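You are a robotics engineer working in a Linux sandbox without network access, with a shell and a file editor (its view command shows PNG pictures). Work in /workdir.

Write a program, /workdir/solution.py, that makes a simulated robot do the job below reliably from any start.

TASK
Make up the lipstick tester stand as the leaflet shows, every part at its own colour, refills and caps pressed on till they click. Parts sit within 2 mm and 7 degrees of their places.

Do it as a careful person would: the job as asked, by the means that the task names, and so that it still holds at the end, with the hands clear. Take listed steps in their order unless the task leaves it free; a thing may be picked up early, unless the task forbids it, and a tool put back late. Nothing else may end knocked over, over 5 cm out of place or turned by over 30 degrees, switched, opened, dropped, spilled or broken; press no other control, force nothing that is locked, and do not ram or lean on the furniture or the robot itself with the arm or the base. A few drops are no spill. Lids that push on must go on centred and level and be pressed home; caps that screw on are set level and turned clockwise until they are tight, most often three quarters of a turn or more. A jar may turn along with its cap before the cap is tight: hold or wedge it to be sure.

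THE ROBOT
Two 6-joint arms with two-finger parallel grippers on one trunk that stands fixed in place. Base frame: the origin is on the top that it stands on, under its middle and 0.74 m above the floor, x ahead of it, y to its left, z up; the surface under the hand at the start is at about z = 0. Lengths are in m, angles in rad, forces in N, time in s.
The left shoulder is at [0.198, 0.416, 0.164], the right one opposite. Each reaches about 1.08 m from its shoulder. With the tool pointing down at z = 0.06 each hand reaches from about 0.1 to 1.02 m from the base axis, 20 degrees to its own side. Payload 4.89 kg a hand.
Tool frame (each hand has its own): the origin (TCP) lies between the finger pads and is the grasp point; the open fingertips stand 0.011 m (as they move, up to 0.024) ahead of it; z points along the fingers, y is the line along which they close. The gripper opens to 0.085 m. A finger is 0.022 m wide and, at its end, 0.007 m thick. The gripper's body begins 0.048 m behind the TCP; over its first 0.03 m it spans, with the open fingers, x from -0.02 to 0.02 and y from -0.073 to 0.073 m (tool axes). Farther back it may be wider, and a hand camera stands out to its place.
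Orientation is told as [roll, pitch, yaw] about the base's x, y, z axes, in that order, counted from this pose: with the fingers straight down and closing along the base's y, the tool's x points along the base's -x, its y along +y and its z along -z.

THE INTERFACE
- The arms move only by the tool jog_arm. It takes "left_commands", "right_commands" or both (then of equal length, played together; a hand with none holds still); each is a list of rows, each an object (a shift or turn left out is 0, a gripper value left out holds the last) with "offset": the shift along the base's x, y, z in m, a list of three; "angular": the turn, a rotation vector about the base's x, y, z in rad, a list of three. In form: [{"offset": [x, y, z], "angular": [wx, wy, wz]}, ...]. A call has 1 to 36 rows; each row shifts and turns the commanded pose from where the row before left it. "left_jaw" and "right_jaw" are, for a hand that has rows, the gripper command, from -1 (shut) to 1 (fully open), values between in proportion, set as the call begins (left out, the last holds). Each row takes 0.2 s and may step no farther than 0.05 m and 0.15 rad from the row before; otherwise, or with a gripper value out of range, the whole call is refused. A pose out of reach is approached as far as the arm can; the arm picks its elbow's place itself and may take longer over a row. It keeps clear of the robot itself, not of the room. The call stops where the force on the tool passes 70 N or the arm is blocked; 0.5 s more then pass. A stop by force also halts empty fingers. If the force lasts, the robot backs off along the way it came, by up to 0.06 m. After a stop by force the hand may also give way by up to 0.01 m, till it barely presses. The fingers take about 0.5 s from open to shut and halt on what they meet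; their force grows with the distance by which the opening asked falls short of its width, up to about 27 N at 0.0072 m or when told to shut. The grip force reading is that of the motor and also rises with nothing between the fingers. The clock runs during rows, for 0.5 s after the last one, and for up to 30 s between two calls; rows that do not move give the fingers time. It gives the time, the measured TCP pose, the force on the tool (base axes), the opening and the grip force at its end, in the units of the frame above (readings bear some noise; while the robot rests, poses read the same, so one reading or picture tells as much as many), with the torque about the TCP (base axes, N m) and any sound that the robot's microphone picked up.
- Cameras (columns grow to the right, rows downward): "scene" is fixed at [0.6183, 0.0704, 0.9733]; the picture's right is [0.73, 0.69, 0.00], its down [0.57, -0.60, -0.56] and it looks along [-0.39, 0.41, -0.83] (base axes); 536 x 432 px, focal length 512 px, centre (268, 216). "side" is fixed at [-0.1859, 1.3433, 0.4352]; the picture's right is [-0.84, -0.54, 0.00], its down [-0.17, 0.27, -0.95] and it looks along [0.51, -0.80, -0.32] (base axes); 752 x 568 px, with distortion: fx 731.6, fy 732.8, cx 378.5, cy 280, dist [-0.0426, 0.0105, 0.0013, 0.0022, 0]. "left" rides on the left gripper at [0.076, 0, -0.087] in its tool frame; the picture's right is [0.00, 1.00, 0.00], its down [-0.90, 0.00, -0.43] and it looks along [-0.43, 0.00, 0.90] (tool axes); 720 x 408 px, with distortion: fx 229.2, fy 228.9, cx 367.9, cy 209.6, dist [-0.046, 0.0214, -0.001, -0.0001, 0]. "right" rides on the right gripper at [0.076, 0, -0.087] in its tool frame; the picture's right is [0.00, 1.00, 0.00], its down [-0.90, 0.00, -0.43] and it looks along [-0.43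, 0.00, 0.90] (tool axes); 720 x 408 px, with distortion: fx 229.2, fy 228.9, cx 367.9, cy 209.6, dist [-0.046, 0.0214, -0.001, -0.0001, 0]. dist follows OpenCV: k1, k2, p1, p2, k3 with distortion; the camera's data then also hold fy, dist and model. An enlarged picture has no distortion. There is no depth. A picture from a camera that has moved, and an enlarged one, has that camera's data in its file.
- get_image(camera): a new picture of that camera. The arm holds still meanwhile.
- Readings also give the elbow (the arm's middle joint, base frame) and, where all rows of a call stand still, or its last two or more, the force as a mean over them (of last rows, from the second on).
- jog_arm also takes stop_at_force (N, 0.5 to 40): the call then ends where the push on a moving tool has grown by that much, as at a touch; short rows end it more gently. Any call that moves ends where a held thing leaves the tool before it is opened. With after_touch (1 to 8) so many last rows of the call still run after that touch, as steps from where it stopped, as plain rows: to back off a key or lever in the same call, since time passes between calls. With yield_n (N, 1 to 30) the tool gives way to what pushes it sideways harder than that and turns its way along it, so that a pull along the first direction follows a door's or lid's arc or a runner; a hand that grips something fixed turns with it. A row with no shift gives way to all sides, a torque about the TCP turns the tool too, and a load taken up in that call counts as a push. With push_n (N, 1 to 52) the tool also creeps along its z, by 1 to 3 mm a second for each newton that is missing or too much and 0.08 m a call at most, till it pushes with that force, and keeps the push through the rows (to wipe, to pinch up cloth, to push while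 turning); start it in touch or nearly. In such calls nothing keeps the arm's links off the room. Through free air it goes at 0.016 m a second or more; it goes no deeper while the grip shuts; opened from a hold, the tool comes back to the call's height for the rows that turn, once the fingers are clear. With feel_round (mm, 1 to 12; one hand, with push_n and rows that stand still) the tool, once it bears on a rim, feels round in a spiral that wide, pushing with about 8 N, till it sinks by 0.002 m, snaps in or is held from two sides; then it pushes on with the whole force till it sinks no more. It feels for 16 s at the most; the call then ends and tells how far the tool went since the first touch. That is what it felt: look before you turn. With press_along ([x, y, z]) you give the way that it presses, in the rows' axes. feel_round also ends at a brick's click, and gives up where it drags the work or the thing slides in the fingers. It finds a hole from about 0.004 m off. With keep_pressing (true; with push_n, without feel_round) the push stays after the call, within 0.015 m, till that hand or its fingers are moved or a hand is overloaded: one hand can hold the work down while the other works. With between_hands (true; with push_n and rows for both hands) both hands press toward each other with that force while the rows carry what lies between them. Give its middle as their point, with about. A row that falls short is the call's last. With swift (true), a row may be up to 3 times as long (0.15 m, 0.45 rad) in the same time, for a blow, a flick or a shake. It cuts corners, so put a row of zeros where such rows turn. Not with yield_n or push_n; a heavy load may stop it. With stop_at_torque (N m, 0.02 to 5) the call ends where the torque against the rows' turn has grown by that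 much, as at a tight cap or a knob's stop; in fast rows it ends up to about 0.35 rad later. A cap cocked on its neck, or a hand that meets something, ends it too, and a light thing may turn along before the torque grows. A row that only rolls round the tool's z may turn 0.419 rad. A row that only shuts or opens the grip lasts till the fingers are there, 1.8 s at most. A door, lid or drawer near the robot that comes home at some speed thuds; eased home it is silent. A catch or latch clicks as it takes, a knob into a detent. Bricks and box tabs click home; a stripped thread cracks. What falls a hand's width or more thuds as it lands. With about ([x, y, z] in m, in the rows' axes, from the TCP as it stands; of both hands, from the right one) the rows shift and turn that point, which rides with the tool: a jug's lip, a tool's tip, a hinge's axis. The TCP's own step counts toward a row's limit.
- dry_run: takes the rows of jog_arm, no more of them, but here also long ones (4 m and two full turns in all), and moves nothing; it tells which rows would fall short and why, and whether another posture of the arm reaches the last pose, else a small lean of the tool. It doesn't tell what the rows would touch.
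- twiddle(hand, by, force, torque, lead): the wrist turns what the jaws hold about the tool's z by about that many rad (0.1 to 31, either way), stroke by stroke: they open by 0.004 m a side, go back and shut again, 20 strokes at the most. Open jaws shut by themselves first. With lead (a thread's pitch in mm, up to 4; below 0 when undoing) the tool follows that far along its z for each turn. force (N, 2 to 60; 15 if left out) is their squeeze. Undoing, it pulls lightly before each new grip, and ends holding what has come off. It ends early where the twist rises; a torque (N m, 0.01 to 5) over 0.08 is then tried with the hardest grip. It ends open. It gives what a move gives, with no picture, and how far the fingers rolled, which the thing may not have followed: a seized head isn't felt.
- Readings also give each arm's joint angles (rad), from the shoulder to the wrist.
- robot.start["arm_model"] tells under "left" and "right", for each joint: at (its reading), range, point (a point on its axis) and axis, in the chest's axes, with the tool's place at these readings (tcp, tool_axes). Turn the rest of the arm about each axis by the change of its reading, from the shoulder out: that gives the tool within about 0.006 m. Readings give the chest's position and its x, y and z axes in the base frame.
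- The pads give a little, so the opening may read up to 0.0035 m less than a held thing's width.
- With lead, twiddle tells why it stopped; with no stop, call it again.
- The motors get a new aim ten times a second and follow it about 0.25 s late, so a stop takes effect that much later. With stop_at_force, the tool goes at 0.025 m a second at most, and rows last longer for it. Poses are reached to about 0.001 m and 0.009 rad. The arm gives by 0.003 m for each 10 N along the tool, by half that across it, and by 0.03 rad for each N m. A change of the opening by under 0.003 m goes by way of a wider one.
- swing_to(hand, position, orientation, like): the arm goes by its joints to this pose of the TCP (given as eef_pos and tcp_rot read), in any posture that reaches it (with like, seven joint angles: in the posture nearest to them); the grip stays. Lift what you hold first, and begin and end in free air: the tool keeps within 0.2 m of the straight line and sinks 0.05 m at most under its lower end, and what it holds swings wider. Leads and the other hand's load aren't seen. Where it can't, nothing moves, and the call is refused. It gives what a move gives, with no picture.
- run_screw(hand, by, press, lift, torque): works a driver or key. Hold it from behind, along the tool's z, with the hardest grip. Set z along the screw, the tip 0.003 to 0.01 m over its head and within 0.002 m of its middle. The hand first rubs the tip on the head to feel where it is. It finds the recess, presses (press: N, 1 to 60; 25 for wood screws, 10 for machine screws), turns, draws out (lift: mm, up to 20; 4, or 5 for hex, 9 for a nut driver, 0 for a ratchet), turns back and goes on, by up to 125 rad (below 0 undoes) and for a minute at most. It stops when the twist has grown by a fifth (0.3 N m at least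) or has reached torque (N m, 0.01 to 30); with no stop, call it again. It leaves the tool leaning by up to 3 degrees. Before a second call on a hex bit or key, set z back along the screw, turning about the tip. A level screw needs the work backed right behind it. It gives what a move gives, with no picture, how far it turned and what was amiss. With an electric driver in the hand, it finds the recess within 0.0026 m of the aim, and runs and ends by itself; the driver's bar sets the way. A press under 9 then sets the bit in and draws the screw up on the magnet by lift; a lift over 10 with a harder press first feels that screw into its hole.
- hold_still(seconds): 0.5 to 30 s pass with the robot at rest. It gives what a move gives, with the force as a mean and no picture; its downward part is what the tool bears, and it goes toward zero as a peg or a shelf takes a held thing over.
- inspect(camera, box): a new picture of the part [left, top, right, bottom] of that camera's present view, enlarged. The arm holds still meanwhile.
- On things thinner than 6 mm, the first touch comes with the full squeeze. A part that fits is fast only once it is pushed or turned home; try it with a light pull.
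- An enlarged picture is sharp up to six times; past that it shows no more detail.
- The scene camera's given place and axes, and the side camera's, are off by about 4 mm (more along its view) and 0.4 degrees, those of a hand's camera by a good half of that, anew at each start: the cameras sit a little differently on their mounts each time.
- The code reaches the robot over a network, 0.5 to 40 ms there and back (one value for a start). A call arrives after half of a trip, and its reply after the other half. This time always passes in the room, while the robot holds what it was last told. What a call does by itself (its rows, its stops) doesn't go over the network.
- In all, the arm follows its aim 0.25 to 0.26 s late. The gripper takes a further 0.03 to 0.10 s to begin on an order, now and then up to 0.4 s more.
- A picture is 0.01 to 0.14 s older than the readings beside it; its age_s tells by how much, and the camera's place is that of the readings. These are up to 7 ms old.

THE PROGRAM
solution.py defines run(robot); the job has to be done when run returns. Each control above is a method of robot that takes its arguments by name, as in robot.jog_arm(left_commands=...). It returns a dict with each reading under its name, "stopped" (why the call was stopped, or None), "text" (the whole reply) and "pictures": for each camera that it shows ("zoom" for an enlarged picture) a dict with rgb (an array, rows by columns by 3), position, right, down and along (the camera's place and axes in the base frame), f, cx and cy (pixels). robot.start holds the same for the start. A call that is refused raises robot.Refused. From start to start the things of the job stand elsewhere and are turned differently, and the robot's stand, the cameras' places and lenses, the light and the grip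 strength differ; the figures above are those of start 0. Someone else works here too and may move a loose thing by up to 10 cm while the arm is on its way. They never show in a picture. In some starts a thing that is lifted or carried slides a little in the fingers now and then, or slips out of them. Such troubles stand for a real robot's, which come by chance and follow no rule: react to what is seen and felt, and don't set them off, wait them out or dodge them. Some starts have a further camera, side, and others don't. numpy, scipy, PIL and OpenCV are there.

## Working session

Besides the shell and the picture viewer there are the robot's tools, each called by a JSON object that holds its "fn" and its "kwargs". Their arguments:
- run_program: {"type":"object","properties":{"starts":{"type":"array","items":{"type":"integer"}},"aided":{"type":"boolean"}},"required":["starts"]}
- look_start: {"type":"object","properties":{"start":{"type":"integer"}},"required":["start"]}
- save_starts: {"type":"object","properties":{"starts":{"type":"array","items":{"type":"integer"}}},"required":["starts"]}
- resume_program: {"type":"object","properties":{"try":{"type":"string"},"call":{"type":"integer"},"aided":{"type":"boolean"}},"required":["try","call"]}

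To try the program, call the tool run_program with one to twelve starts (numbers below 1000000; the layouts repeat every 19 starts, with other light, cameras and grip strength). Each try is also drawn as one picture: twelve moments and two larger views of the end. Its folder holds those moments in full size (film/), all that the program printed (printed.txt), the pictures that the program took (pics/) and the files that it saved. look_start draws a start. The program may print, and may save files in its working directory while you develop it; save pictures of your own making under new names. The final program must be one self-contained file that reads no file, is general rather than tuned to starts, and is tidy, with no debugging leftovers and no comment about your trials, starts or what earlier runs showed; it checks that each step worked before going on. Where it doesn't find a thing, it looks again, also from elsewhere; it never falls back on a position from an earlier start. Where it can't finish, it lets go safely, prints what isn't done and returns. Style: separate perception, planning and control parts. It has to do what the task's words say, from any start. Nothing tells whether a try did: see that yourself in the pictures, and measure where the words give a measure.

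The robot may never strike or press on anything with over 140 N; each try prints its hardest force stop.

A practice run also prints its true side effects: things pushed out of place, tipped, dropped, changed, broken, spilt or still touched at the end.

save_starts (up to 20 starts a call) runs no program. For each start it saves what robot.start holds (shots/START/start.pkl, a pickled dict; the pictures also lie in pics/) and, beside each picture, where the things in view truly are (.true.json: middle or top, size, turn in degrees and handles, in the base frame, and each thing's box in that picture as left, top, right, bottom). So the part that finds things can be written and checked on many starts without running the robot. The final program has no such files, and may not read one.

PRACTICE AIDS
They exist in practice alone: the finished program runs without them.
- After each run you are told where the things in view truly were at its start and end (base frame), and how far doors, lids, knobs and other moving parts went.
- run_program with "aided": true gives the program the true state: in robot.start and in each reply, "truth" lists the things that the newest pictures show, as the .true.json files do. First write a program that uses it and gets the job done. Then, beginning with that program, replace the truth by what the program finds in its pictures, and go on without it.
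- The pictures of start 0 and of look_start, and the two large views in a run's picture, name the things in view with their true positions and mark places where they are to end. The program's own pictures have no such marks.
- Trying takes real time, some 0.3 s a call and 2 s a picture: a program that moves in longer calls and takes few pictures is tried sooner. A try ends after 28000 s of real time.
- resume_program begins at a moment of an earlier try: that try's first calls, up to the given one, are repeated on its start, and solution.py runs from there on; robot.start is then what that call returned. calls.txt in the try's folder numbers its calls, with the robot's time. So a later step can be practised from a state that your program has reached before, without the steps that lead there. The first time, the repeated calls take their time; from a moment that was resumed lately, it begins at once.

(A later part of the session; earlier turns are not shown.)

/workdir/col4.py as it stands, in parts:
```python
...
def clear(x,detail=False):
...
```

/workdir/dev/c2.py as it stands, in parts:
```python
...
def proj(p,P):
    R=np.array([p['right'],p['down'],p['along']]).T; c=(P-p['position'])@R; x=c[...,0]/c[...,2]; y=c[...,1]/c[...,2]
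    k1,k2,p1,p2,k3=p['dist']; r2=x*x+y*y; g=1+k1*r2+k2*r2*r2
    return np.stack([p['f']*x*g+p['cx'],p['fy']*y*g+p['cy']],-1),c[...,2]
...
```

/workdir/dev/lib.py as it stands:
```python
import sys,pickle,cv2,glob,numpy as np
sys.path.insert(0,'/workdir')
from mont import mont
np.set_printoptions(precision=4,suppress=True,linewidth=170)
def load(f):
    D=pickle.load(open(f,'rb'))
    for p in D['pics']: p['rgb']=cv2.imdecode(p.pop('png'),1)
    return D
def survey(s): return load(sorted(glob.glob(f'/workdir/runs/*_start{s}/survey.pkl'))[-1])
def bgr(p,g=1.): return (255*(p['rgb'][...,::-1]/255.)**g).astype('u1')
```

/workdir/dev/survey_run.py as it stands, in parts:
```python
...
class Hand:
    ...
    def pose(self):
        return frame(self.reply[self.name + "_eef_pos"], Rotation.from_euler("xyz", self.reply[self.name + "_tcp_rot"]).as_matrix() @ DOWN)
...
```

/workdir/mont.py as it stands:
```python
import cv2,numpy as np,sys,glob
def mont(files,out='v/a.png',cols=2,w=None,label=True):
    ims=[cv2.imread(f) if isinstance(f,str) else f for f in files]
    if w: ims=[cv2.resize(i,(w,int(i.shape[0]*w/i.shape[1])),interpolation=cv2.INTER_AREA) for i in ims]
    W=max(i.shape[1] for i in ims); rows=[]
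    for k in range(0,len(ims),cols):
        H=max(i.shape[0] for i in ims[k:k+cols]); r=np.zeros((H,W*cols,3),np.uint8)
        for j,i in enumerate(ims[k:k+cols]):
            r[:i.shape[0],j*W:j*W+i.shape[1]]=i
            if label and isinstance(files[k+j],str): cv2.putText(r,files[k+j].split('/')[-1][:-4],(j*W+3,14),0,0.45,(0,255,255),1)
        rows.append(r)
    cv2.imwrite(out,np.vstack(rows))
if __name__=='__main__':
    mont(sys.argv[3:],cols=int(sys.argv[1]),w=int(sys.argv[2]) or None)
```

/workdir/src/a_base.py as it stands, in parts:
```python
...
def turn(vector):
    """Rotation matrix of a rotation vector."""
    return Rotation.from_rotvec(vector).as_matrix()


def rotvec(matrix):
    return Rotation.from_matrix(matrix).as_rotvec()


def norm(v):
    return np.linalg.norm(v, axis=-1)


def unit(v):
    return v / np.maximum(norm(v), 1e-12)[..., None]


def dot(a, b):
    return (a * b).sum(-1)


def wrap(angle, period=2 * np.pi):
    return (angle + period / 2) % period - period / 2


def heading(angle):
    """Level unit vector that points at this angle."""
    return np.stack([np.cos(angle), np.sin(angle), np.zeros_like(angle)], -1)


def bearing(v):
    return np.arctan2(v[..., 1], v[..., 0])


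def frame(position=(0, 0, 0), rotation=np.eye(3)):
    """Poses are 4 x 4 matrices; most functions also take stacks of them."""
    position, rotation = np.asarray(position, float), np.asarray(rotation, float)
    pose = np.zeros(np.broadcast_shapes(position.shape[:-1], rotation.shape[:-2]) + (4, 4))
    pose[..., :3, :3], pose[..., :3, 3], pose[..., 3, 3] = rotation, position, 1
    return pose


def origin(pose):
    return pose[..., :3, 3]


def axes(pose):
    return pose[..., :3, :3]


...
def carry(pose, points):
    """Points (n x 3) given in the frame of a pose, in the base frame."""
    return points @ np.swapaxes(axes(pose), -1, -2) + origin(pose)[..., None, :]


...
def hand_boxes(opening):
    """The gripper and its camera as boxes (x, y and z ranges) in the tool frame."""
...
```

View /workdir/v/a.png

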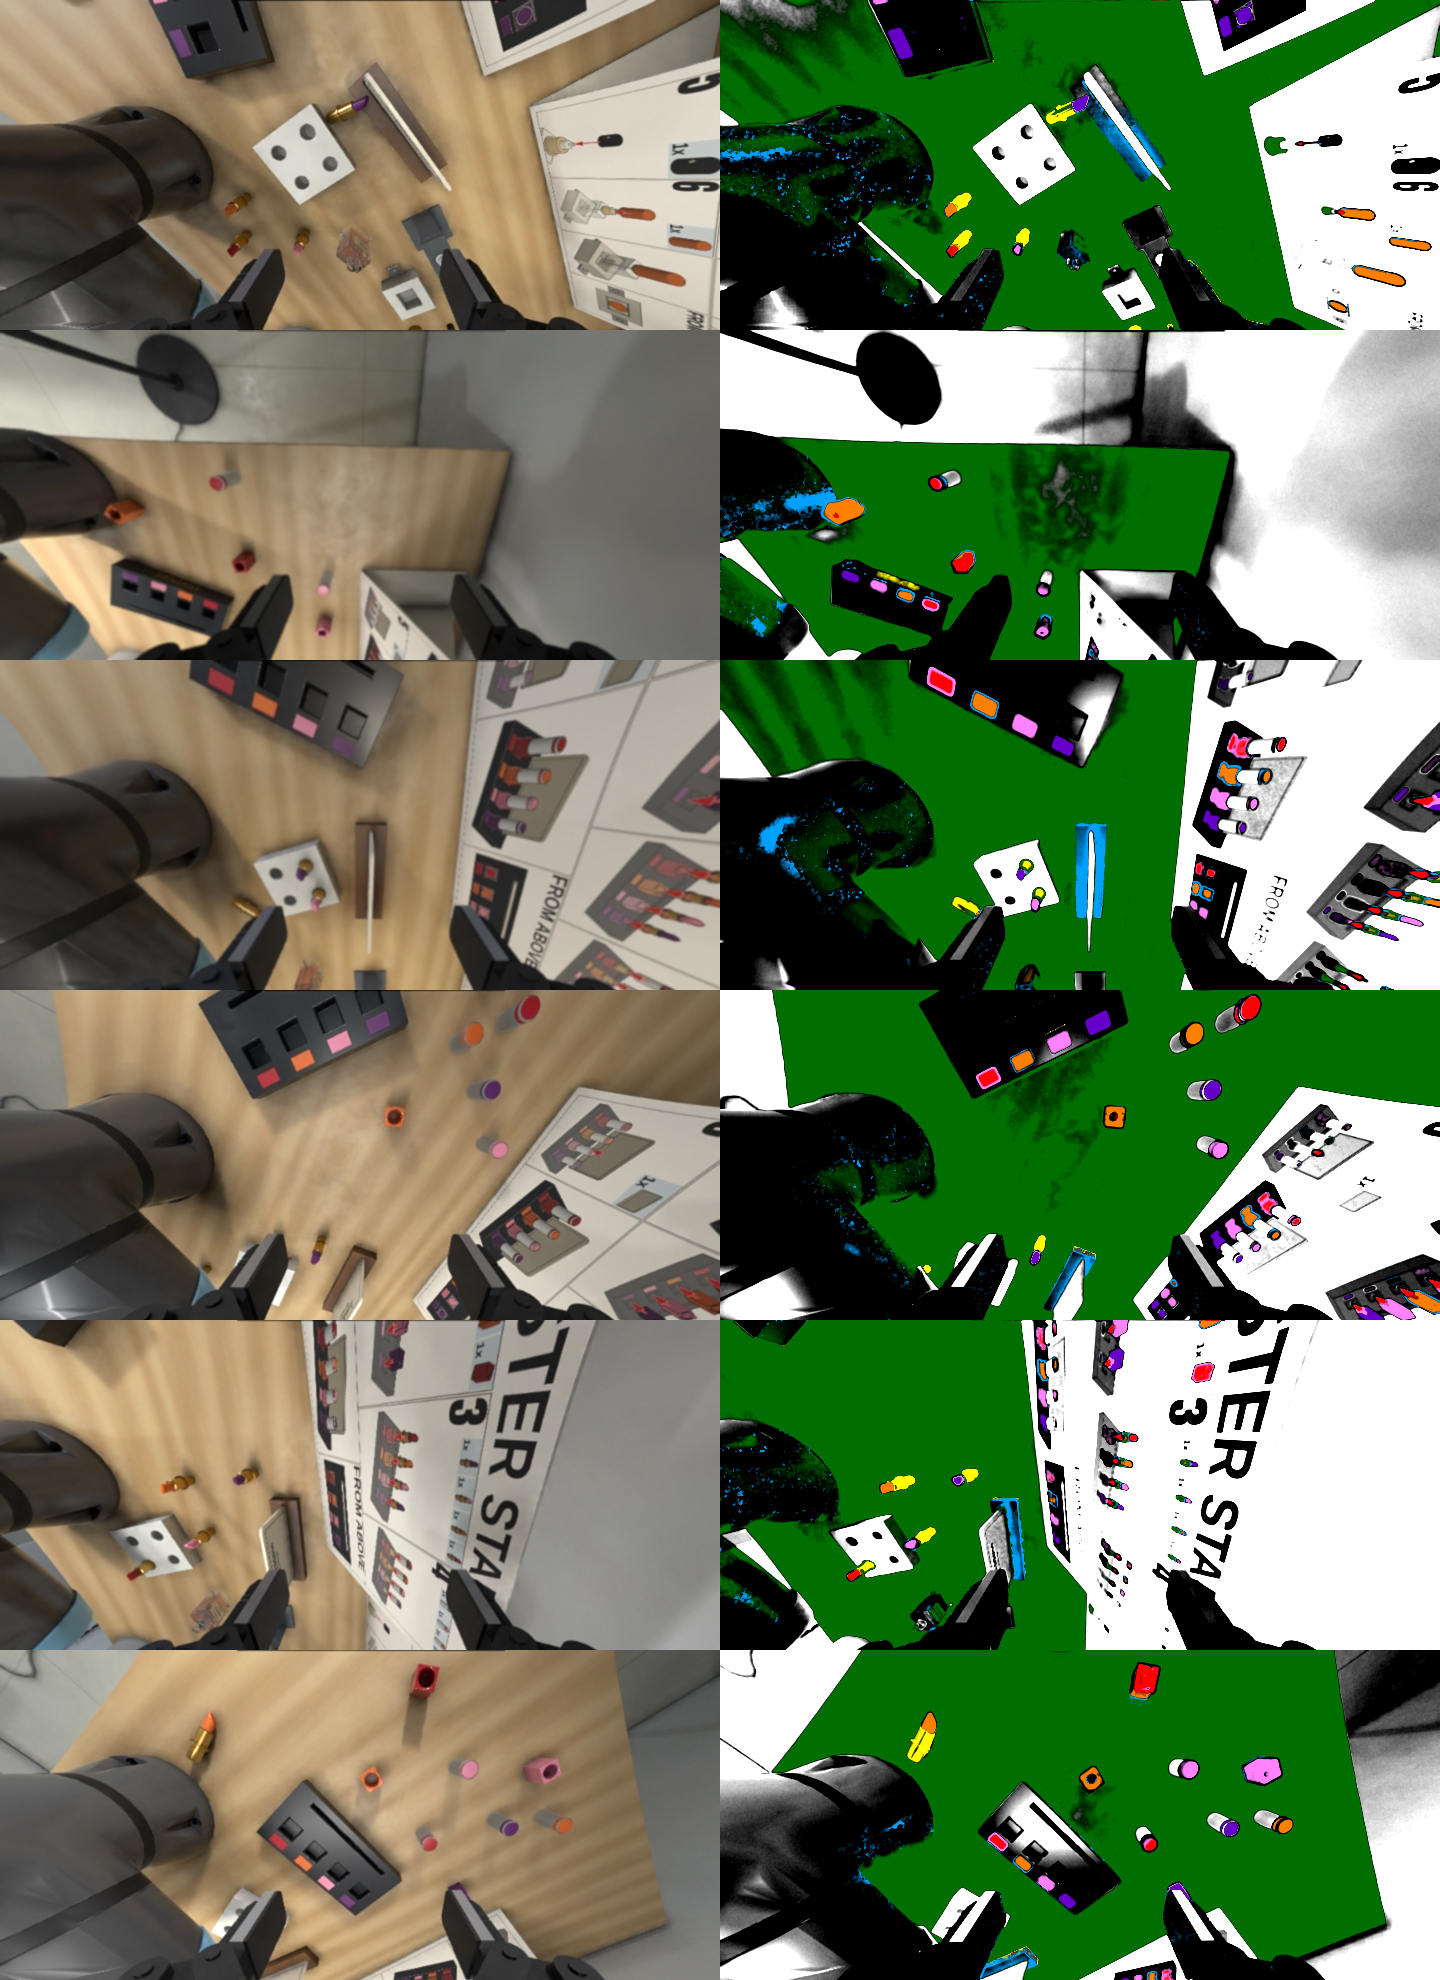

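```bash
cd /workdir; cat > src/b_things.py <<'E'


COLOURS = ("red", "orange", "pink", "purple")
PITCH, SWATCH_Y, WELL_Y, SLOT_Y = 0.046, -0.038, -0.012, 0.036
STAND_TOP, WELL_FLOOR = 0.026, 0.012
HEIGHT = {"stand": STAND_TOP, "case": 0.036, "refill": 0.063, "cap": 0.048, "sign": 0.100, "holder": 0.018}
SEAT = {"case": WELL_FLOOR, "refill": 0.028, "cap": 0.050, "sign": WELL_FLOOR}
SIGN_FOOT = 0.005


def block(half_x, half_y, low, high, x=0.0, y=0.0):
    return np.array(list(itertools.product((x - half_x, x + half_x), (y - half_y, y + half_y), (low, high))))


def drum(radius, low, high):
    ring = radius * heading(np.arange(20) * np.pi / 10)
    return np.concatenate([ring + low * Z, ring + high * Z])


def slot_x(index):
    return (index - 1.5) * PITCH


# Convex solids with their paint, from the foot up. A thing's frame lies in the middle of its foot.
SHAPES = {
    "case": [(block(0.011, 0.011, 0, 0.036), "colour")],
    "refill": [(drum(0.0075, 0, 0.020), "gold"), (drum(0.0105, 0.020, 0.022), "gold"),
               (drum(0.008, 0.022, 0.041), "gold"), (drum(0.0061, 0.041, 0.059), "colour")],
    "cap": [(drum(0.0105, 0, 0.044), "clear"), (drum(0.0097, 0.044, 0.048), "colour")],
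    "sign": [(block(0.070, 0.002, 0.013, 0.100), "pale")],
    "holder": [(block(0.075, 0.016, 0, 0.018), "brown")],
    "stand": [(block(0.100, 0.050, 0, STAND_TOP), "clear")],
}


@dataclass(eq=False)
class Thing:
    kind: str
    colour: str
    pose: np.ndarray
    score: float = 0.0

    @property
    def name(self):
        return f"{self.colour} {self.kind}".strip()

    @property
    def middle(self):
        return origin(self.pose) + self.pose[:3, 2] * HEIGHT[self.kind] / 2

    @property
    def tilt(self):
        return np.arccos(np.clip(self.pose[2, 2], -1, 1))

    @property
    def corners(self):
        return carry(self.pose, np.concatenate([points for points, _ in SHAPES[self.kind]]))


def standing(position, yaw=0.0):
    return frame(position, turn(np.multiply.outer(yaw, Z)))


def along(foot, axis):
    """Pose of a thing with its axis this way and its y level."""
    across = unit(np.cross(Z, axis)) if abs(axis[2]) < 0.9999 else Y
    return frame(foot, np.stack([np.cross(across, axis), across, axis], -1))
E
cat > src/c_see.py <<'E'


# ======================================================================================
# Perception
# ======================================================================================

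WOOD = np.exp([0.17, 0.0, -0.29])


def ramp(x, start, end):
    return np.clip((x - start) / (end - start), 0, 1)


def band(x, low, high, soft):
    return ramp(x, low - soft, low + soft) * ramp(x, high + soft, high - soft)


class Camera:
    """The hand camera: its seat on the tool and its colour balance, both learnt from its pictures."""

    def __init__(self, picture, tool):
        self.offset = given_axes(picture).T @ (picture["position"] - origin(tool))
        self.twist = np.zeros(3)
        self.gain = np.ones(3, np.float32) / 120

    def balance(self, views):
        """Scales the channels so that the wooden table gets one fixed colour."""
        pixels = np.concatenate([v.rgb[:v.rgb.shape[0] // 2:3, ::3].reshape(-1, 3) for v in views]) + 1.0
        warmth = np.log(pixels[:, 0] / pixels[:, 2])
        wood = (warmth > 0.2) & (pixels.sum(1) > 150)
        for _ in range(3):
            wood = (abs(warmth - np.median(warmth[wood])) < 0.12) & (pixels.sum(1) > 150)
        self.gain = np.float32(WOOD / np.median(pixels[wood] / pixels[wood, 1:2], 0) / np.median(pixels[wood, 1]))
        for view in views:
            view.maps.clear()


def given_axes(picture):
    u, _, v = np.linalg.svd(np.array([picture["right"], picture["down"], picture["along"]]).T)
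    return u @ v


class View:
    """A picture of the hand camera, free of distortion, with soft maps of what each pixel shows."""

    def __init__(self, picture, tool, opening, camera, wide=None):
        self.tool, self.opening, self.camera, self.given = tool, opening, camera, given_axes(picture)
        self.lens = np.array([[picture["f"], 0, picture["cx"]], [0, picture.get("fy", picture["f"]), picture["cy"]], [0, 0, 1]])
        self.rgb, self.maps = np.ascontiguousarray(picture["rgb"]), {}
        if "dist" in picture:
            self.rgb = cv2.undistort(self.rgb, self.lens, np.array(picture["dist"], float))
        self.size = np.array(self.rgb.shape[1::-1])

    @property
    def eye(self):
        return origin(self.tool) + self.given @ self.camera.offset

    @property
    def matrix(self):
        """Takes a point, counted from the eye, to homogeneous pixels."""
        return self.lens @ (self.given @ cv2.Rodrigues(self.camera.twist)[0]).T

    def project(self, points):
        p = (points - self.eye) @ self.matrix.T
        return p[..., :2] / np.maximum(p[..., 2:], 1e-3)

    def scale(self, point):
        """Pixels per metre at a point."""
        return self.lens[0, 0] / max((point - self.eye) @ self.matrix[2], 1e-3)

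    def rays(self, pixels):
        return unit(np.c_[pixels, np.ones(len(pixels))] @ np.linalg.inv(self.matrix).T)

    def on_level(self, pixels, height):
        rays = self.rays(pixels)
        return self.eye + rays * ((height - self.eye[2]) / np.minimum(rays[:, 2], -1e-3))[:, None]

    def sample(self, name, points):
        """A map's values at points of the room; 0 outside the picture."""
        pixels = self.project(points)
        return ndimage.map_coordinates(self[name], [pixels[..., 1], pixels[..., 0]], order=1)

    def __getitem__(self, name):
        if name not in self.maps:
            self.maps[name] = self.make(name)
        return self.maps[name]

    def make(self, name):
        if name == "balanced":
            return cv2.GaussianBlur(np.float32(self.rgb), (0, 0), 0.6) * self.camera.gain
        if name == "tones":
            r, g, b = cv2.split(self["balanced"])
            total = r + g + b + 0.1
            return np.degrees(np.arctan2(b - g, r - g)), np.hypot(b - g, r - g) / total, total / 3
        if name == "open":
            mask = np.ones(self.rgb.shape[:2], np.float32)
            for box in hand_boxes(self.opening):
                corners = carry(self.tool, np.array(list(itertools.product(*box))))
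                if ((corners - self.eye) @ self.matrix[2]).min() > 0.01:
                    cv2.fillConvexPoly(mask, cv2.convexHull(np.int32(self.project(corners))), 0)
            return mask
        if name == "any":
            return np.max([self[colour] for colour in COLOURS], 0)
        hue, strength, light = self["tones"]
        return np.float32({
            "red": lambda: band(hue, -14, 7, 2) * ramp(strength, 0.17, 0.26),
            "orange": lambda: band(hue, -38, -15, 2) * ramp(strength, 0.16, 0.22),
            "pink": lambda: band(hue, -2, 26, 3) * band(strength - 0.1 * ramp(hue, 6, 10) * ramp(strength, 0.2, 0.3), 0.09, 0.27, 0.025),
            "purple": lambda: band(hue, 27, 80, 3) * ramp(strength, 0.06, 0.11),
            "gold": lambda: band(hue, -75, -40, 2) * ramp(strength, 0.15, 0.19),
            "table": lambda: band(hue, -68, -42, 3) * band(strength, 0.075, 0.15, 0.012) * ramp(light, 0.25, 0.35),
            "pale": lambda: ramp(strength, 0.08, 0.06) * ramp(light, 0.5, 0.7),
            "brown": lambda: band(hue, -44, -12, 3) * band(strength, 0.055, 0.18, 0.015) * ramp(light, 0.75, 0.6),
        }[name]())

    def patches(self, colour):
        """Middle pixels and areas of the patches of one colour."""
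        key = colour + " patches"
        if key not in self.maps:
            mask = cv2.morphologyEx(np.uint8(self[colour] > 0.5), cv2.MORPH_OPEN, np.ones((3, 3), np.uint8))
            _, _, stats, middles = cv2.connectedComponentsWithStats(mask)
            keep = np.flatnonzero(stats[1:, 4] >= 12) + 1
            self.maps[key] = middles[keep], stats[keep, 4]
        return self.maps[key]


class Window:
    """The part of a view round one thing, in which its shape is drawn and held against the picture."""

    def __init__(self, view, thing, margin=0.008):
        self.view, self.scale = view, view.scale(thing.middle)
        pixels = view.project(thing.corners)
        low = np.clip(pixels.min(0) - margin * self.scale, 0, view.size - 2).astype(int)
        high = np.clip(pixels.max(0) + margin * self.scale, low + 2, view.size).astype(int)
        self.step = max(1.0, np.sqrt(np.prod(high - low)) / 45)
        count = np.maximum((high - low) / self.step, 1).astype(int)
        xs, ys = (a + (np.arange(n) + 0.5) * (b - a) / n - 0.5 for a, b, n in zip(low, high, count))
        self.pixels = np.stack(np.meshgrid(xs, ys), -1).reshape(-1, 2)

        def cut(name):
            return cv2.resize(view[name][low[1]:high[1], low[0]:high[0]], count.tolist(), interpolation=cv2.INTER_AREA).ravel()
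        self.table, self.open = cut("table"), cut("open")
        self.seen = {paint: cut(thing.colour if paint == "colour" else paint) for _, paint in SHAPES[thing.kind] if paint != "clear"}
        self.weight = np.sqrt(np.clip(sum(self.seen.values()) + self.table, 0.2 * self.open, 1))

    def outside(self, points):
        """Signed distance of each pixel from the outline of a convex solid, in pixels."""
        hull = cv2.convexHull(np.float32(self.view.project(points)))[:, 0]
        sides = np.roll(hull, -1, 0) - hull
        normals = unit(np.stack([sides[:, 1], -sides[:, 0]], -1))
        return (self.pixels @ normals.T - dot(hull, normals)).max(1)

    def draw(self, kind, pose, blur):
        """How much of each pixel each paint covers."""
        solids = [(carry(pose, points), paint) for points, paint in SHAPES[kind]]
        solids.sort(key=lambda solid: -abs((solid[0].mean(0) - self.view.eye) @ pose[:3, 2]))
        cover = {paint: 0.0 for _, paint in solids}
        for points, paint in solids:
            inside = np.clip(0.5 - self.outside(points) / (1.5 * self.step + blur * self.scale), 0, 1)
            cover = {p: c * (1 - inside) + inside * (p == paint) for p, c in cover.items()}
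        return cover

    def mismatch(self, kind, pose, blur):
        cover = self.draw(kind, pose, blur)
        terms = [self.weight * (cover[paint] - seen) * (0.6 if paint == "gold" else 1) for paint, seen in self.seen.items()]
        return np.concatenate(terms + [0.4 * self.table * cover.get("clear", 0)])

    def likeness(self, thing):
        """About 1 where the picture shows just this thing at this pose, 0 or less where it does not."""
        cover = self.draw(thing.kind, thing.pose, 0)
        seen = dict(self.seen, clear=1 - np.maximum(self.table, sum(self.seen.values())))
        points, main = SHAPES[thing.kind][-1]
        filled = {paint: (c * seen[paint]).sum() / ((c * np.maximum(self.open, seen[paint])).sum() + 3) for paint, c in cover.items()}
        rim = band(self.outside(carry(thing.pose, points)) / self.scale, 0.0015, 0.005, 0.0005)
        spill = (rim * seen[main]).sum() / (rim.sum() + 3)
        return filled[main] * (0.3 + 0.7 * min(filled.values()) / max(filled[main], 0.01)) - spill

    def table_round(self, thing):
        """The share of bare table in the band round the thing's outline."""
        rim = self.outside(thing.corners) > 0.002 * self.scale
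        return (rim * self.table).sum() / (rim.sum() + 3)


def nudged(thing, change):
    """The thing's pose after a shift and a turn about its middle (six numbers)."""
    spin = cv2.Rodrigues(change[3:])[0]
    return frame(thing.middle + change[:3] + spin @ (origin(thing.pose) - thing.middle), spin @ axes(thing.pose))


def freedoms(thing, names):
    """Unit moves of about a millimetre: along x, y, z, the thing's own spin (s) and its two tilts (t)."""
    arm = 0.07 if thing.kind in ("sign", "stand", "holder") else 0.025
    moves = {"x": [np.r_[X, 0 * X]], "y": [np.r_[Y, 0 * X]], "z": [np.r_[Z, 0 * X]],
             "s": [np.r_[0 * X, thing.pose[:3, 2] / arm]], "t": [np.r_[0 * X, thing.pose[:3, k] / arm] for k in (0, 1)]}
    return 0.001 * np.array([move for name in names for move in moves[name]])


def fit_shape(thing, views, free, blurs=(0.004, 0.002, 0.001, 0.0, 0.0)):
    """Moves a thing until its drawn shape covers what the views show; also scores the match."""
    windows = [Window(view, thing) for view in views]
    for blur in blurs:
        moves = freedoms(thing, free)
        errors = np.array([np.concatenate([w.mismatch(thing.kind, nudged(thing, move), blur) for w in windows])
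                           for move in [0 * moves[0], *(0.3 * moves)]])
        slope = (errors[1:] - errors[0]) / 0.3
        square = slope @ slope.T
        step = -np.linalg.solve(square + (0.01 * np.trace(square) / len(moves) + 1e-6) * np.eye(len(moves)), slope @ errors[0])
        thing = replace(thing, pose=nudged(thing, np.clip(1.3 * step, -4, 4) @ moves))
    scores = sorted((w.likeness(thing) for w in windows), reverse=True)
    return replace(thing, score=float(np.mean(scores[:max(2, len(scores) - 2)])))


def colour_spots(views, colour):
    """Points in the room at which patches of one colour from several views meet, each with those views."""
    owner = np.concatenate([np.full(len(v.patches(colour)[0]), k) for k, v in enumerate(views)])
    rays = np.concatenate([v.rays(v.patches(colour)[0]) for v in views])
    eyes = np.array([v.eye for v in views])[owner]
    a, b = np.triu_indices(len(rays), 1)
    cross = np.cross(rays[a], rays[b])
    reach = dot(np.cross(eyes[b] - eyes[a], rays[b]), cross) / np.maximum(dot(cross, cross), 1e-9)
    points = eyes[a] + reach[:, None] * rays[a]
    good = (norm(cross) > 0.2) & (abs(dot(eyes[b] - eyes[a], unit(cross))) < 0.007) & (reach > 0.08) & (abs(points[:, 2] - 0.05) < 0.055)
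    points, pairs = points[good], np.c_[a, b][good]
    votes = np.clip(1.5 - norm(np.cross(points[:, None] - eyes, rays)) / 0.007, 0, 1)
    unused, spots = np.ones(len(rays), bool), []
    while unused[pairs].all(1).any():
        best = np.argmax((votes @ unused) * unused[pairs].all(1))
        used = np.union1d(np.flatnonzero((votes[best] > 0.3) & unused), pairs[best])
        across = np.eye(3) - rays[used, :, None] * rays[used, None, :]
        point = np.linalg.solve(across.sum(0), np.einsum("nij,nj->i", across, eyes[used]))
        spots.append((point, sorted({views[k] for k in owner[used]}, key=lambda v: norm(v.eye - point))))
        unused[used] = False
    return spots


def best_views(views, point, count=5):
    """The nearest views that have a free sight of a point."""
    free = [v for v in views if v.sample("open", point[None])[0] > 0.5 and (point - v.eye) @ v.matrix[2] > 0.05]
    return sorted(free, key=lambda v: -v.scale(point))[:count]


def guesses(colour, point, views):
    """The parts, with their freedoms, that a spot of colour may belong to."""
    foot, height = point * (1, 1, 0), point[2]
    found = []
    if 0.008 < height < 0.036:
        cases = [Thing("case", colour, standing(foot, yaw)) for yaw in np.radians([0, 30, 60])]
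        found += [(case, "xys") for case in cases]
    if 0.036 < height < 0.058:
        found.append((Thing("cap", colour, standing(foot)), "xy"))
    tilts, headings = np.meshgrid(np.radians([0, 20, 45, 65, 80, 95]), np.radians(np.arange(0, 360, 12)))
    ways = (np.sin(tilts)[..., None] * heading(headings) + np.cos(tilts)[..., None] * Z).reshape(-1, 3)
    gold = np.mean([v.sample("gold", point - ways[:, None] * np.linspace(0.014, 0.046, 6)[:, None]).mean(1) for v in views], 0)
    gold *= point[2] - 0.05 * ways[:, 2] > -0.006
    if gold.max() > 0.25:
        way = ways[gold.argmax()]
        found.append((Thing("refill", colour, along(point - 0.05 * way, way)), "xyzt"))
    return found


def find_parts(views, stand=None):
    """All cases, refills and caps that the views show, best match first."""
    parts = []
    for colour in COLOURS:
        for point, seen_in in colour_spots(views, colour):
            near = seen_in[:5]
            if stand and (abs(carry(np.linalg.inv(stand.pose), point[None])[0] - (0, SWATCH_Y, STAND_TOP)) < (0.1, 0.008, 0.006)).all():
                continue
            for guess, free in guesses(colour, point, near):
                if guess.kind == "refill" or max(Window(v, guess).table_round(guess) for v in near) > 0.3:
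                    parts.append(fit_shape(guess, near, free))
    kept = []
    for part in sorted(parts, key=lambda p: -p.score):
        if part.score > 0.25 and all(norm(part.middle - other.middle) > 0.017 for other in kept):
            kept.append(part)
    return kept


def swatch_middles(pose):
    return carry(pose, np.array([(slot_x(k), SWATCH_Y, STAND_TOP) for k in range(4)]))


def stand_likeness(poses, views, colours=None):
    """How well the views show the stand, with its row of swatches on a dark top, at each of these poses."""
    inner = np.array([block(0.008, 0.004, STAND_TOP, STAND_TOP, slot_x(k), SWATCH_Y)[::2] for k in range(4)])
    gaps = np.array([(slot_x(k - 0.5), SWATCH_Y, STAND_TOP) for k in range(5)])
    top = np.array([(x, y, STAND_TOP) for x in np.linspace(-0.09, 0.09, 5) for y in (-0.01, 0.015, 0.044)])
    scores = []
    for view in views:
        swatches = np.mean([view.sample(colours[k] if colours else "any", carry(poses, inner[k])).mean(-1) for k in range(4)], 0)
        wrong = view.sample("any", carry(poses, gaps)).mean(-1) + view.sample("table", carry(poses, top)).mean(-1)
        scores.append(swatches - wrong)
    return np.sort(scores, 0)[-4:].mean(0)


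def find_stand(views, colours=None):
    """The stand, and the colours of its swatches from one end to the other."""
    poses = []
    for view in views:
        marks = [(colour, point) for colour in COLOURS for point in view.on_level(view.patches(colour)[0], STAND_TOP)]
        for (colour, a), (other, b) in itertools.permutations(marks, 2):
            steps = int(round(norm(b - a) / PITCH))
            if colour != other and 1 <= steps <= 3 and abs(norm(b - a) - steps * PITCH) < 0.004:
                for first in range(4 - steps):
                    if not colours or (colours[first], colours[first + steps]) == (colour, other):
                        poses.append(standing(a, bearing(b - a)) @ frame((-slot_x(first), -SWATCH_Y, -STAND_TOP)))
    if not poses:
        return None, colours
    scores = stand_likeness(np.array(poses), views, colours)
    stand = Thing("stand", "", poses[scores.argmax()], scores.max())
    shares = np.array([sum(v.sample(colour, swatch_middles(stand.pose)) for v in views) for colour in COLOURS])
    order = max(itertools.permutations(range(4)), key=lambda p: shares[p, range(4)].sum())
    return (stand if stand.score > 0.35 else None), colours or [COLOURS[k] for k in order]


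class Grid:
    """Square cells over a part of the table."""

    def __init__(self, low, high, cell):
        self.low, self.cell = np.array(low[:2], float), cell
        self.shape = tuple(int(n) for n in np.ceil((np.array(high[:2]) - self.low) / cell))[::-1]

    def cells(self, points):
        return (points[..., :2] - self.low) / self.cell

    def point(self, row, column):
        return np.r_[self.low + self.cell * np.array([column, row]), 0]

    def warp(self, view, image, height):
        """A view's map as it lies on the level plane at this height."""
        plane = view.matrix @ np.c_[self.cell * X, self.cell * Y, np.r_[self.low, height] - view.eye]
        warped = cv2.warpPerspective(image, plane, self.shape[::-1], flags=cv2.INTER_LINEAR | cv2.WARP_INVERSE_MAP)
        depth = plane[2, 0] * np.arange(self.shape[1]) + plane[2, 1] * np.arange(self.shape[0])[:, None] + plane[2, 2]
        return warped * (depth > 0.03)


TABLE_GRID = Grid((-0.25, -0.6), (0.85, 1.2), 0.003)


def find_sign(views):
    """The header sign: a pale upright plate in a brown holder."""
    brown = np.sort([TABLE_GRID.warp(v, v["brown"], 0.012) for v in views], 0)[-3:].mean(0)
    smooth = cv2.GaussianBlur(np.float32(brown), (0, 0), 7)
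    peaks = np.argwhere((smooth == ndimage.maximum_filter(smooth, 25)) & (smooth > 0.1))
    plate = np.array([(x, 0, z) for x in np.linspace(-0.064, 0.064, 5) for z in (0.03, 0.06, 0.092)])
    ledge = np.array([(x, y, 0.012) for x in np.linspace(-0.068, 0.068, 5) for y in (-0.012, 0.012)])
    signs = []
    for peak in sorted(peaks, key=lambda p: -smooth[tuple(p)])[:6]:
        centre = TABLE_GRID.point(*peak)
        near = best_views(views, centre + 0.05 * Z, 6)
        if len(near) < 2:
            continue
        yaw, far, aside = (a.ravel() for a in np.meshgrid(np.radians(np.arange(0, 180, 4)), np.linspace(-0.05, 0.05, 11), np.linspace(-0.016, 0.016, 9)))
        poses = standing(centre + SIGN_FOOT * Z + far[:, None] * heading(yaw) + aside[:, None] * heading(yaw + np.pi / 2), yaw)
        pale = np.mean([(v.sample("pale", carry(poses, plate)) - v.sample("table", carry(poses, plate))).mean(1) for v in near], 0)
        held = np.mean([v.sample("brown", carry(poses, ledge)).mean(1) for v in near], 0)
        best = np.argmax(pale + 2 * held)
        sign = fit_shape(Thing("sign", "", poses[best]), near, "xys")
        signs.append(replace(sign, score=min(sign.score, 2 * held[best])))
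    return max((sign for sign in signs if sign.score > 0.15), key=lambda sign: sign.score, default=None)
E
cat > build.sh <<'E'
cd /workdir; cat src/*.py > dev/core.py
E
cat >> dev/lib.py <<'E'
def views_of(D,pics=None):
    from core import Camera,View
    P=pics or [p for p in D['pics'][4:] if p['cam']=='left']
    cam=Camera(P[0],P[0]['tool']); V=[View(p,p['tool'],p['w'],cam) for p in P]; cam.balance(V); return cam,V
def tname(t): return {'case':'%s lipstick case','cap':'%s-topped cap','refill':'%s lipstick refill','sign':'%scream header sign','stand':'%sblack tester stand'}[t.kind]%t.colour
E
cat > dev/p1.py <<'E'
from lib import *
from core import *
import time
for s in map(int,sys.argv[1:]):
    D=survey(s); T=D['truth']; t0=time.time(); cam,V=views_of(D)
    stand,cols=find_stand(V); t1=time.time(); parts=find_parts(V,stand); t2=time.time(); sign=find_sign(V); t3=time.time()
    out=[]; false=[]; got={}
    for p in parts+[stand,sign]:
        if p is None: continue
        t=T[tname(p)]; e=(p.middle-t['centre'])*1000
        if norm(e)<8: got[p.name]=(p.score,norm(e),p,t)
        else: false.append('%s %.2f %s'%(p.name,p.score,p.middle.round(2)))
    miss=[n for n in [f'{c} {k}' for c in COLOURS for k in('case','cap','refill')]+['stand','sign'] if n not in got]
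    ks=lambda k:[v for n,v in got.items() if n.endswith(k)] or [(0,0)]
    print(s,''.join(c[:2] for c in cols),'t %.0f %.0f %.0f'%(t1-t0,t2-t1,t3-t2),' '.join('%s %.2f/%.1f'%(k,min(v[0] for v in ks(k)),max(v[1] for v in ks(k))) for k in('case','cap','refill','stand','sign')),
      'yaw',max(abs(round(np.degrees(wrap(bearing(v[2].pose[:3,0])-np.radians(v[3]['yaw']),np.pi/2)))) for v in ks('case')),'tilt',[(round(np.degrees(v[2].tilt)),v[3]['tilt']) for v in ks('refill') if v[2].tilt>.06 or v[3]['tilt']],'MISS' if miss else '',miss or '',false)
E
sh build.sh; cd dev; export OMP_NUM_THREADS=1 OPENBLAS_NUM_THREADS=1; (python3 p1.py 0 1 2 3 4 5 6 7 8 9 > o1.txt 2>&1 &  python3 p1.py 10 11 12 13 14 15 16 17 18 > o2.txt 2>&1; wait); cat o1.txt o2.txt
```

```text
0 reorpipu t 1 1 1 case 0.70/4.4 cap 0.74/4.1 refill 0.62/4.4 stand 1.00/3.7 sign 0.92/3.3 yaw 4 tilt [(97, 98)]   ['orange case 0.89 [ 0.31 -0.24  0.02]']
1 reorpipu t 0 1 1 case 0.56/2.2 cap 0.61/1.1 refill 0.35/2.9 stand 1.00/2.0 sign 0.65/0.9 yaw 19 tilt [(12, 0)]   []
2 reorpipu t 0 1 0 case 0.76/1.8 cap 0.72/2.0 refill 0.56/4.5 stand 1.00/2.7 sign 0.68/0.7 yaw 9 tilt []   ['orange case 0.98 [ 0.3  -0.24  0.02]', 'orange refill 0.28 [0.25 0.14 0.02]']
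3 reorpipu t 0 1 1 case 0.66/3.6 cap 0.69/3.3 refill 0.59/6.2 stand 0.98/4.5 sign 0.75/1.4 yaw 19 tilt [] MISS ['pink cap'] ['pink case 0.48 [0.17 0.67 0.02]', 'pink case 0.34 [0.37 0.76 0.02]']
4 reorpipu t 0 1 1 case 0.69/2.4 cap 0.71/2.3 refill 0.50/7.5 stand 0.98/2.7 sign 0.78/2.3 yaw 2 tilt [(2, 6)]   ['orange case 0.77 [ 0.31 -0.19  0.02]']
5 reorpipu t 0 1 1 case 0.57/2.7 cap 0.60/2.7 refill 0.45/3.9 stand 1.00/2.6 sign 0.62/3.2 yaw 5 tilt [(7, 0)] MISS ['purple refill'] ['pink refill 0.91 [ 0.2  -0.07  0.03]', 'orange case 0.81 [ 0.31 -0.69  0.02]']
6 reorpipu t 0 1 1 case 0.73/1.6 cap 0.68/2.6 refill 0.41/4.1 stand 1.00/1.0 sign 0.85/1.9 yaw 12 tilt [(97, 97), (4, 0), (10, 0)]   ['orange case 0.88 [ 0.3  -0.19  0.02]']
7 reorpipu t 0 1 1 case 0.78/4.7 cap 0.59/4.0 refill 0.55/6.0 stand 1.00/3.9 sign 0.88/3.8 yaw 26 tilt []   ['orange case 0.87 [ 0.31 -0.2   0.02]', 'red case 0.43 [0.22 0.6  0.02]', 'orange case 0.42 [0.27 0.6  0.02]']
8 reorpipu t 0 1 0 case 0.57/2.2 cap 0.73/2.2 refill 0.39/6.7 stand 1.00/1.5 sign 0.63/1.6 yaw 24 tilt [(93, 96), (10, 0), (8, 0)]   ['orange case 0.85 [ 0.31 -0.25  0.02]', 'orange case 0.31 [0.17 0.25 0.02]']
9 reorpipu t 0 1 1 case 0.74/3.6 cap 0.71/3.3 refill 0.39/3.0 stand 0.99/3.6 sign 0.58/3.3 yaw 1 tilt [(10, 0)]   ['orange case 0.86 [ 0.31 -0.19  0.02]', 'pink case 0.42 [0.35 0.56 0.02]']
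10 reorpipu t 1 1 1 case 0.66/3.9 cap 0.63/4.4 refill 0.38/3.7 stand 1.00/2.6 sign 0.77/3.5 yaw 3 tilt [(94, 98), (9, 0), (7, 0)]   ['orange case 0.87 [ 0.3  -0.19  0.02]', 'orange case 0.26 [0.19 0.3  0.02]']
11 reorpipu t 0 1 0 case 0.50/1.7 cap 0.67/2.2 refill 0.40/5.1 stand 0.92/3.1 sign 0.86/2.5 yaw 5 tilt [(4, 0), (10, 0)]   ['orange case 0.79 [ 0.3  -0.19  0.02]', 'red case 0.39 [0.31 0.61 0.02]']
12 reorpipu t 0 1 1 case 0.76/6.3 cap 0.64/7.6 refill 0.48/7.5 stand 1.00/6.8 sign 0.75/5.8 yaw 3 tilt [(63, 68), (4, 0)]   ['orange case 0.84 [ 0.3  -0.19  0.02]', 'pink cap 0.51 [0.25 0.62 0.02]']
13 reorpipu t 0 1 0 case 0.74/1.5 cap 0.80/1.7 refill 0.44/4.3 stand 1.00/1.0 sign 0.84/1.9 yaw 13 tilt [(10, 0), (10, 0)]   ['orange case 0.79 [ 0.31 -0.19  0.02]']
14 reorpipu t 0 1 0 case 0.64/5.1 cap 0.68/4.0 refill 0.39/5.7 stand 1.00/4.7 sign 0.67/5.9 yaw 9 tilt []   ['orange case 0.81 [ 0.31 -0.19  0.02]', 'orange case 0.46 [0.24 0.18 0.02]', 'orange refill 0.43 [0.24 0.2  0.02]']
15 reorpipu t 0 1 1 case 0.79/3.2 cap 0.75/2.3 refill 0.49/3.0 stand 1.00/0.7 sign 0.80/0.7 yaw 22 tilt [(10, 0)]   ['orange case 0.82 [ 0.3  -0.19  0.02]']
16 reorpipu t 0 1 0 case 0.68/3.4 cap 0.67/3.5 refill 0.49/4.5 stand 0.99/2.4 sign 0.86/1.6 yaw 6 tilt [(4, 4)]   ['orange case 0.87 [ 0.3  -0.19  0.02]']
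17 reorpipu t 0 1 0 case 0.70/2.2 cap 0.74/1.6 refill 0.37/3.7 stand 0.98/1.2 sign 0.83/4.8 yaw 16 tilt [(7, 0)]   ['orange case 0.87 [ 0.3  -0.24  0.02]']
18 reorpipu t 0 1 1 case 0.74/3.7 cap 0.66/4.4 refill 0.40/6.4 stand 1.00/2.7 sign 0.73/3.4 yaw 9 tilt [(95, 97), (9, 0), (10, 0)]   ['orange case 0.88 [ 0.31 -0.19  0.02]', 'orange case 0.32 [0.24 0.18 0.02]']
```

```bash
cd /workdir/dev; python3 - <<'E'
from lib import *
from core import *
for s in range(0,19,2):
    D=survey(s); P=[p for p in D['pics'][4:] if p['cam']=='left']
    A=np.concatenate([np.c_[given_axes(p),-np.eye(3)[:,:2]] for p in P]); y=np.concatenate([p['position']-origin(p['tool']) for p in P])
    x=np.linalg.lstsq(A,y,rcond=None)[0]; M=[axes(p['tool']).T@given_axes(p) for p in P]; W=rotvec(np.array(M)@M[0].T)
    print(s,(M[0]@x[:3]*1000).round(1),(x[3:]*1000).round(1),'res',((A@x-y).std()*1000).round(2),'rot sd',(W.std(0)*1000).round(2),rotvec(np.mean(M,0)).round(4))
E
```

```text
0 [ 75.6   0.1 -87.6] [ 0.2 -1.6] res 0.16 rot sd [0.74 1.24 0.57] [-0.3478 -0.3492  1.5416]
2 [ 75.7  -0.2 -87.5] [-0.  -1.4] res 0.16 rot sd [0.66 0.64 0.81] [-0.3487 -0.3486  1.5434]
4 [ 75.6  -0.  -87.6] [-1.  -1.1] res 0.15 rot sd [1.14 0.78 0.61] [-0.3486 -0.35    1.5435]
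6 [ 75.6   0.1 -87.5] [-0.   1.3] res 0.17 rot sd [1.09 0.99 0.43] [-0.3491 -0.3496  1.5426]
8 [ 75.7  -0.1 -87.4] [-1.6  0.6] res 0.14 rot sd [0.87 1.2  0.68] [-0.3485 -0.3477  1.5421]
10 [ 75.6   0.2 -87.5] [-0.1  1.2] res 0.15 rot sd [0.9  1.47 0.58] [-0.3477 -0.3506  1.5446]
12 [ 75.7   0.1 -87.5] [0.6 1.6] res 0.14 rot sd [1.01 0.73 0.56] [-0.3494 -0.3485  1.5431]
14 [ 75.8  -0.1 -87.3] [ 1.2 -0.2] res 0.13 rot sd [0.69 0.9  0.65] [-0.3488 -0.3482  1.5427]
16 [ 75.7   0.  -87.4] [-1.   0.8] res 0.14 rot sd [0.67 0.78 0.62] [-0.3488 -0.3485  1.5431]
18 [ 75.6   0.  -87.5] [-0.9  0.5] res 0.15 rot sd [0.92 1.12 0.73] [-0.3479 -0.3491  1.5434]
```

```bash
cd /workdir/dev; python3 - <<'E'
from lib import *
P=pickle.load(open('../runs/007_start0/pics.pkl','rb')); print([(i,p['tag'],round(p['f'])) for i,p in enumerate(P)])
Q=pickle.load(open('../runs/006_start0/pics.pkl','rb')); print([(i,p['tag'],round(p['f'])) for i,p in enumerate(Q)])
Zm=[p for p in P if p['f']>300]
mont([bgr(p,.7) for p in Zm[:10]],cols=2,out='/workdir/v/a.png')
E
```

```text
[(0, '', 674), (1, '', 676), (2, '', 3775), (3, '', 676), (4, '', 674), (5, '', 676), (6, '', 3775), (7, '', 676), (8, '', 674), (9, '', 676), (10, '', 3775), (11, '', 676), (12, '', 674), (13, '', 676), (14, '', 3775), (15, '', 676)]
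[(0, '', 229), (1, '', 677), (2, '', 674), (3, '', 674), (4, '', 229), (5, '', 676), (6, '', 674), (7, '', 2964), (8, '', 229), (9, '', 2964), (10, '', 229), (11, '', 677), (12, '', 674), (13, '', 674), (14, '', 229), (15, '', 676), (16, '', 674), (17, '', 2964), (18, '', 229), (19, '', 2964), (20, '', 229), (21, '', 677), (22, '', 674), (23, '', 674), (24, '', 229), (25, '', 676), (26, '', 674), (27, '', 2964), (28, '', 229), (29, '', 2964), (30, '', 229), (31, '', 677), (32, '', 674), (33, '', 674), (34, '', 229), (35, '', 676), (36, '', 674), (37, '', 2964), (38, '', 229), (39, '', 2964)]
```

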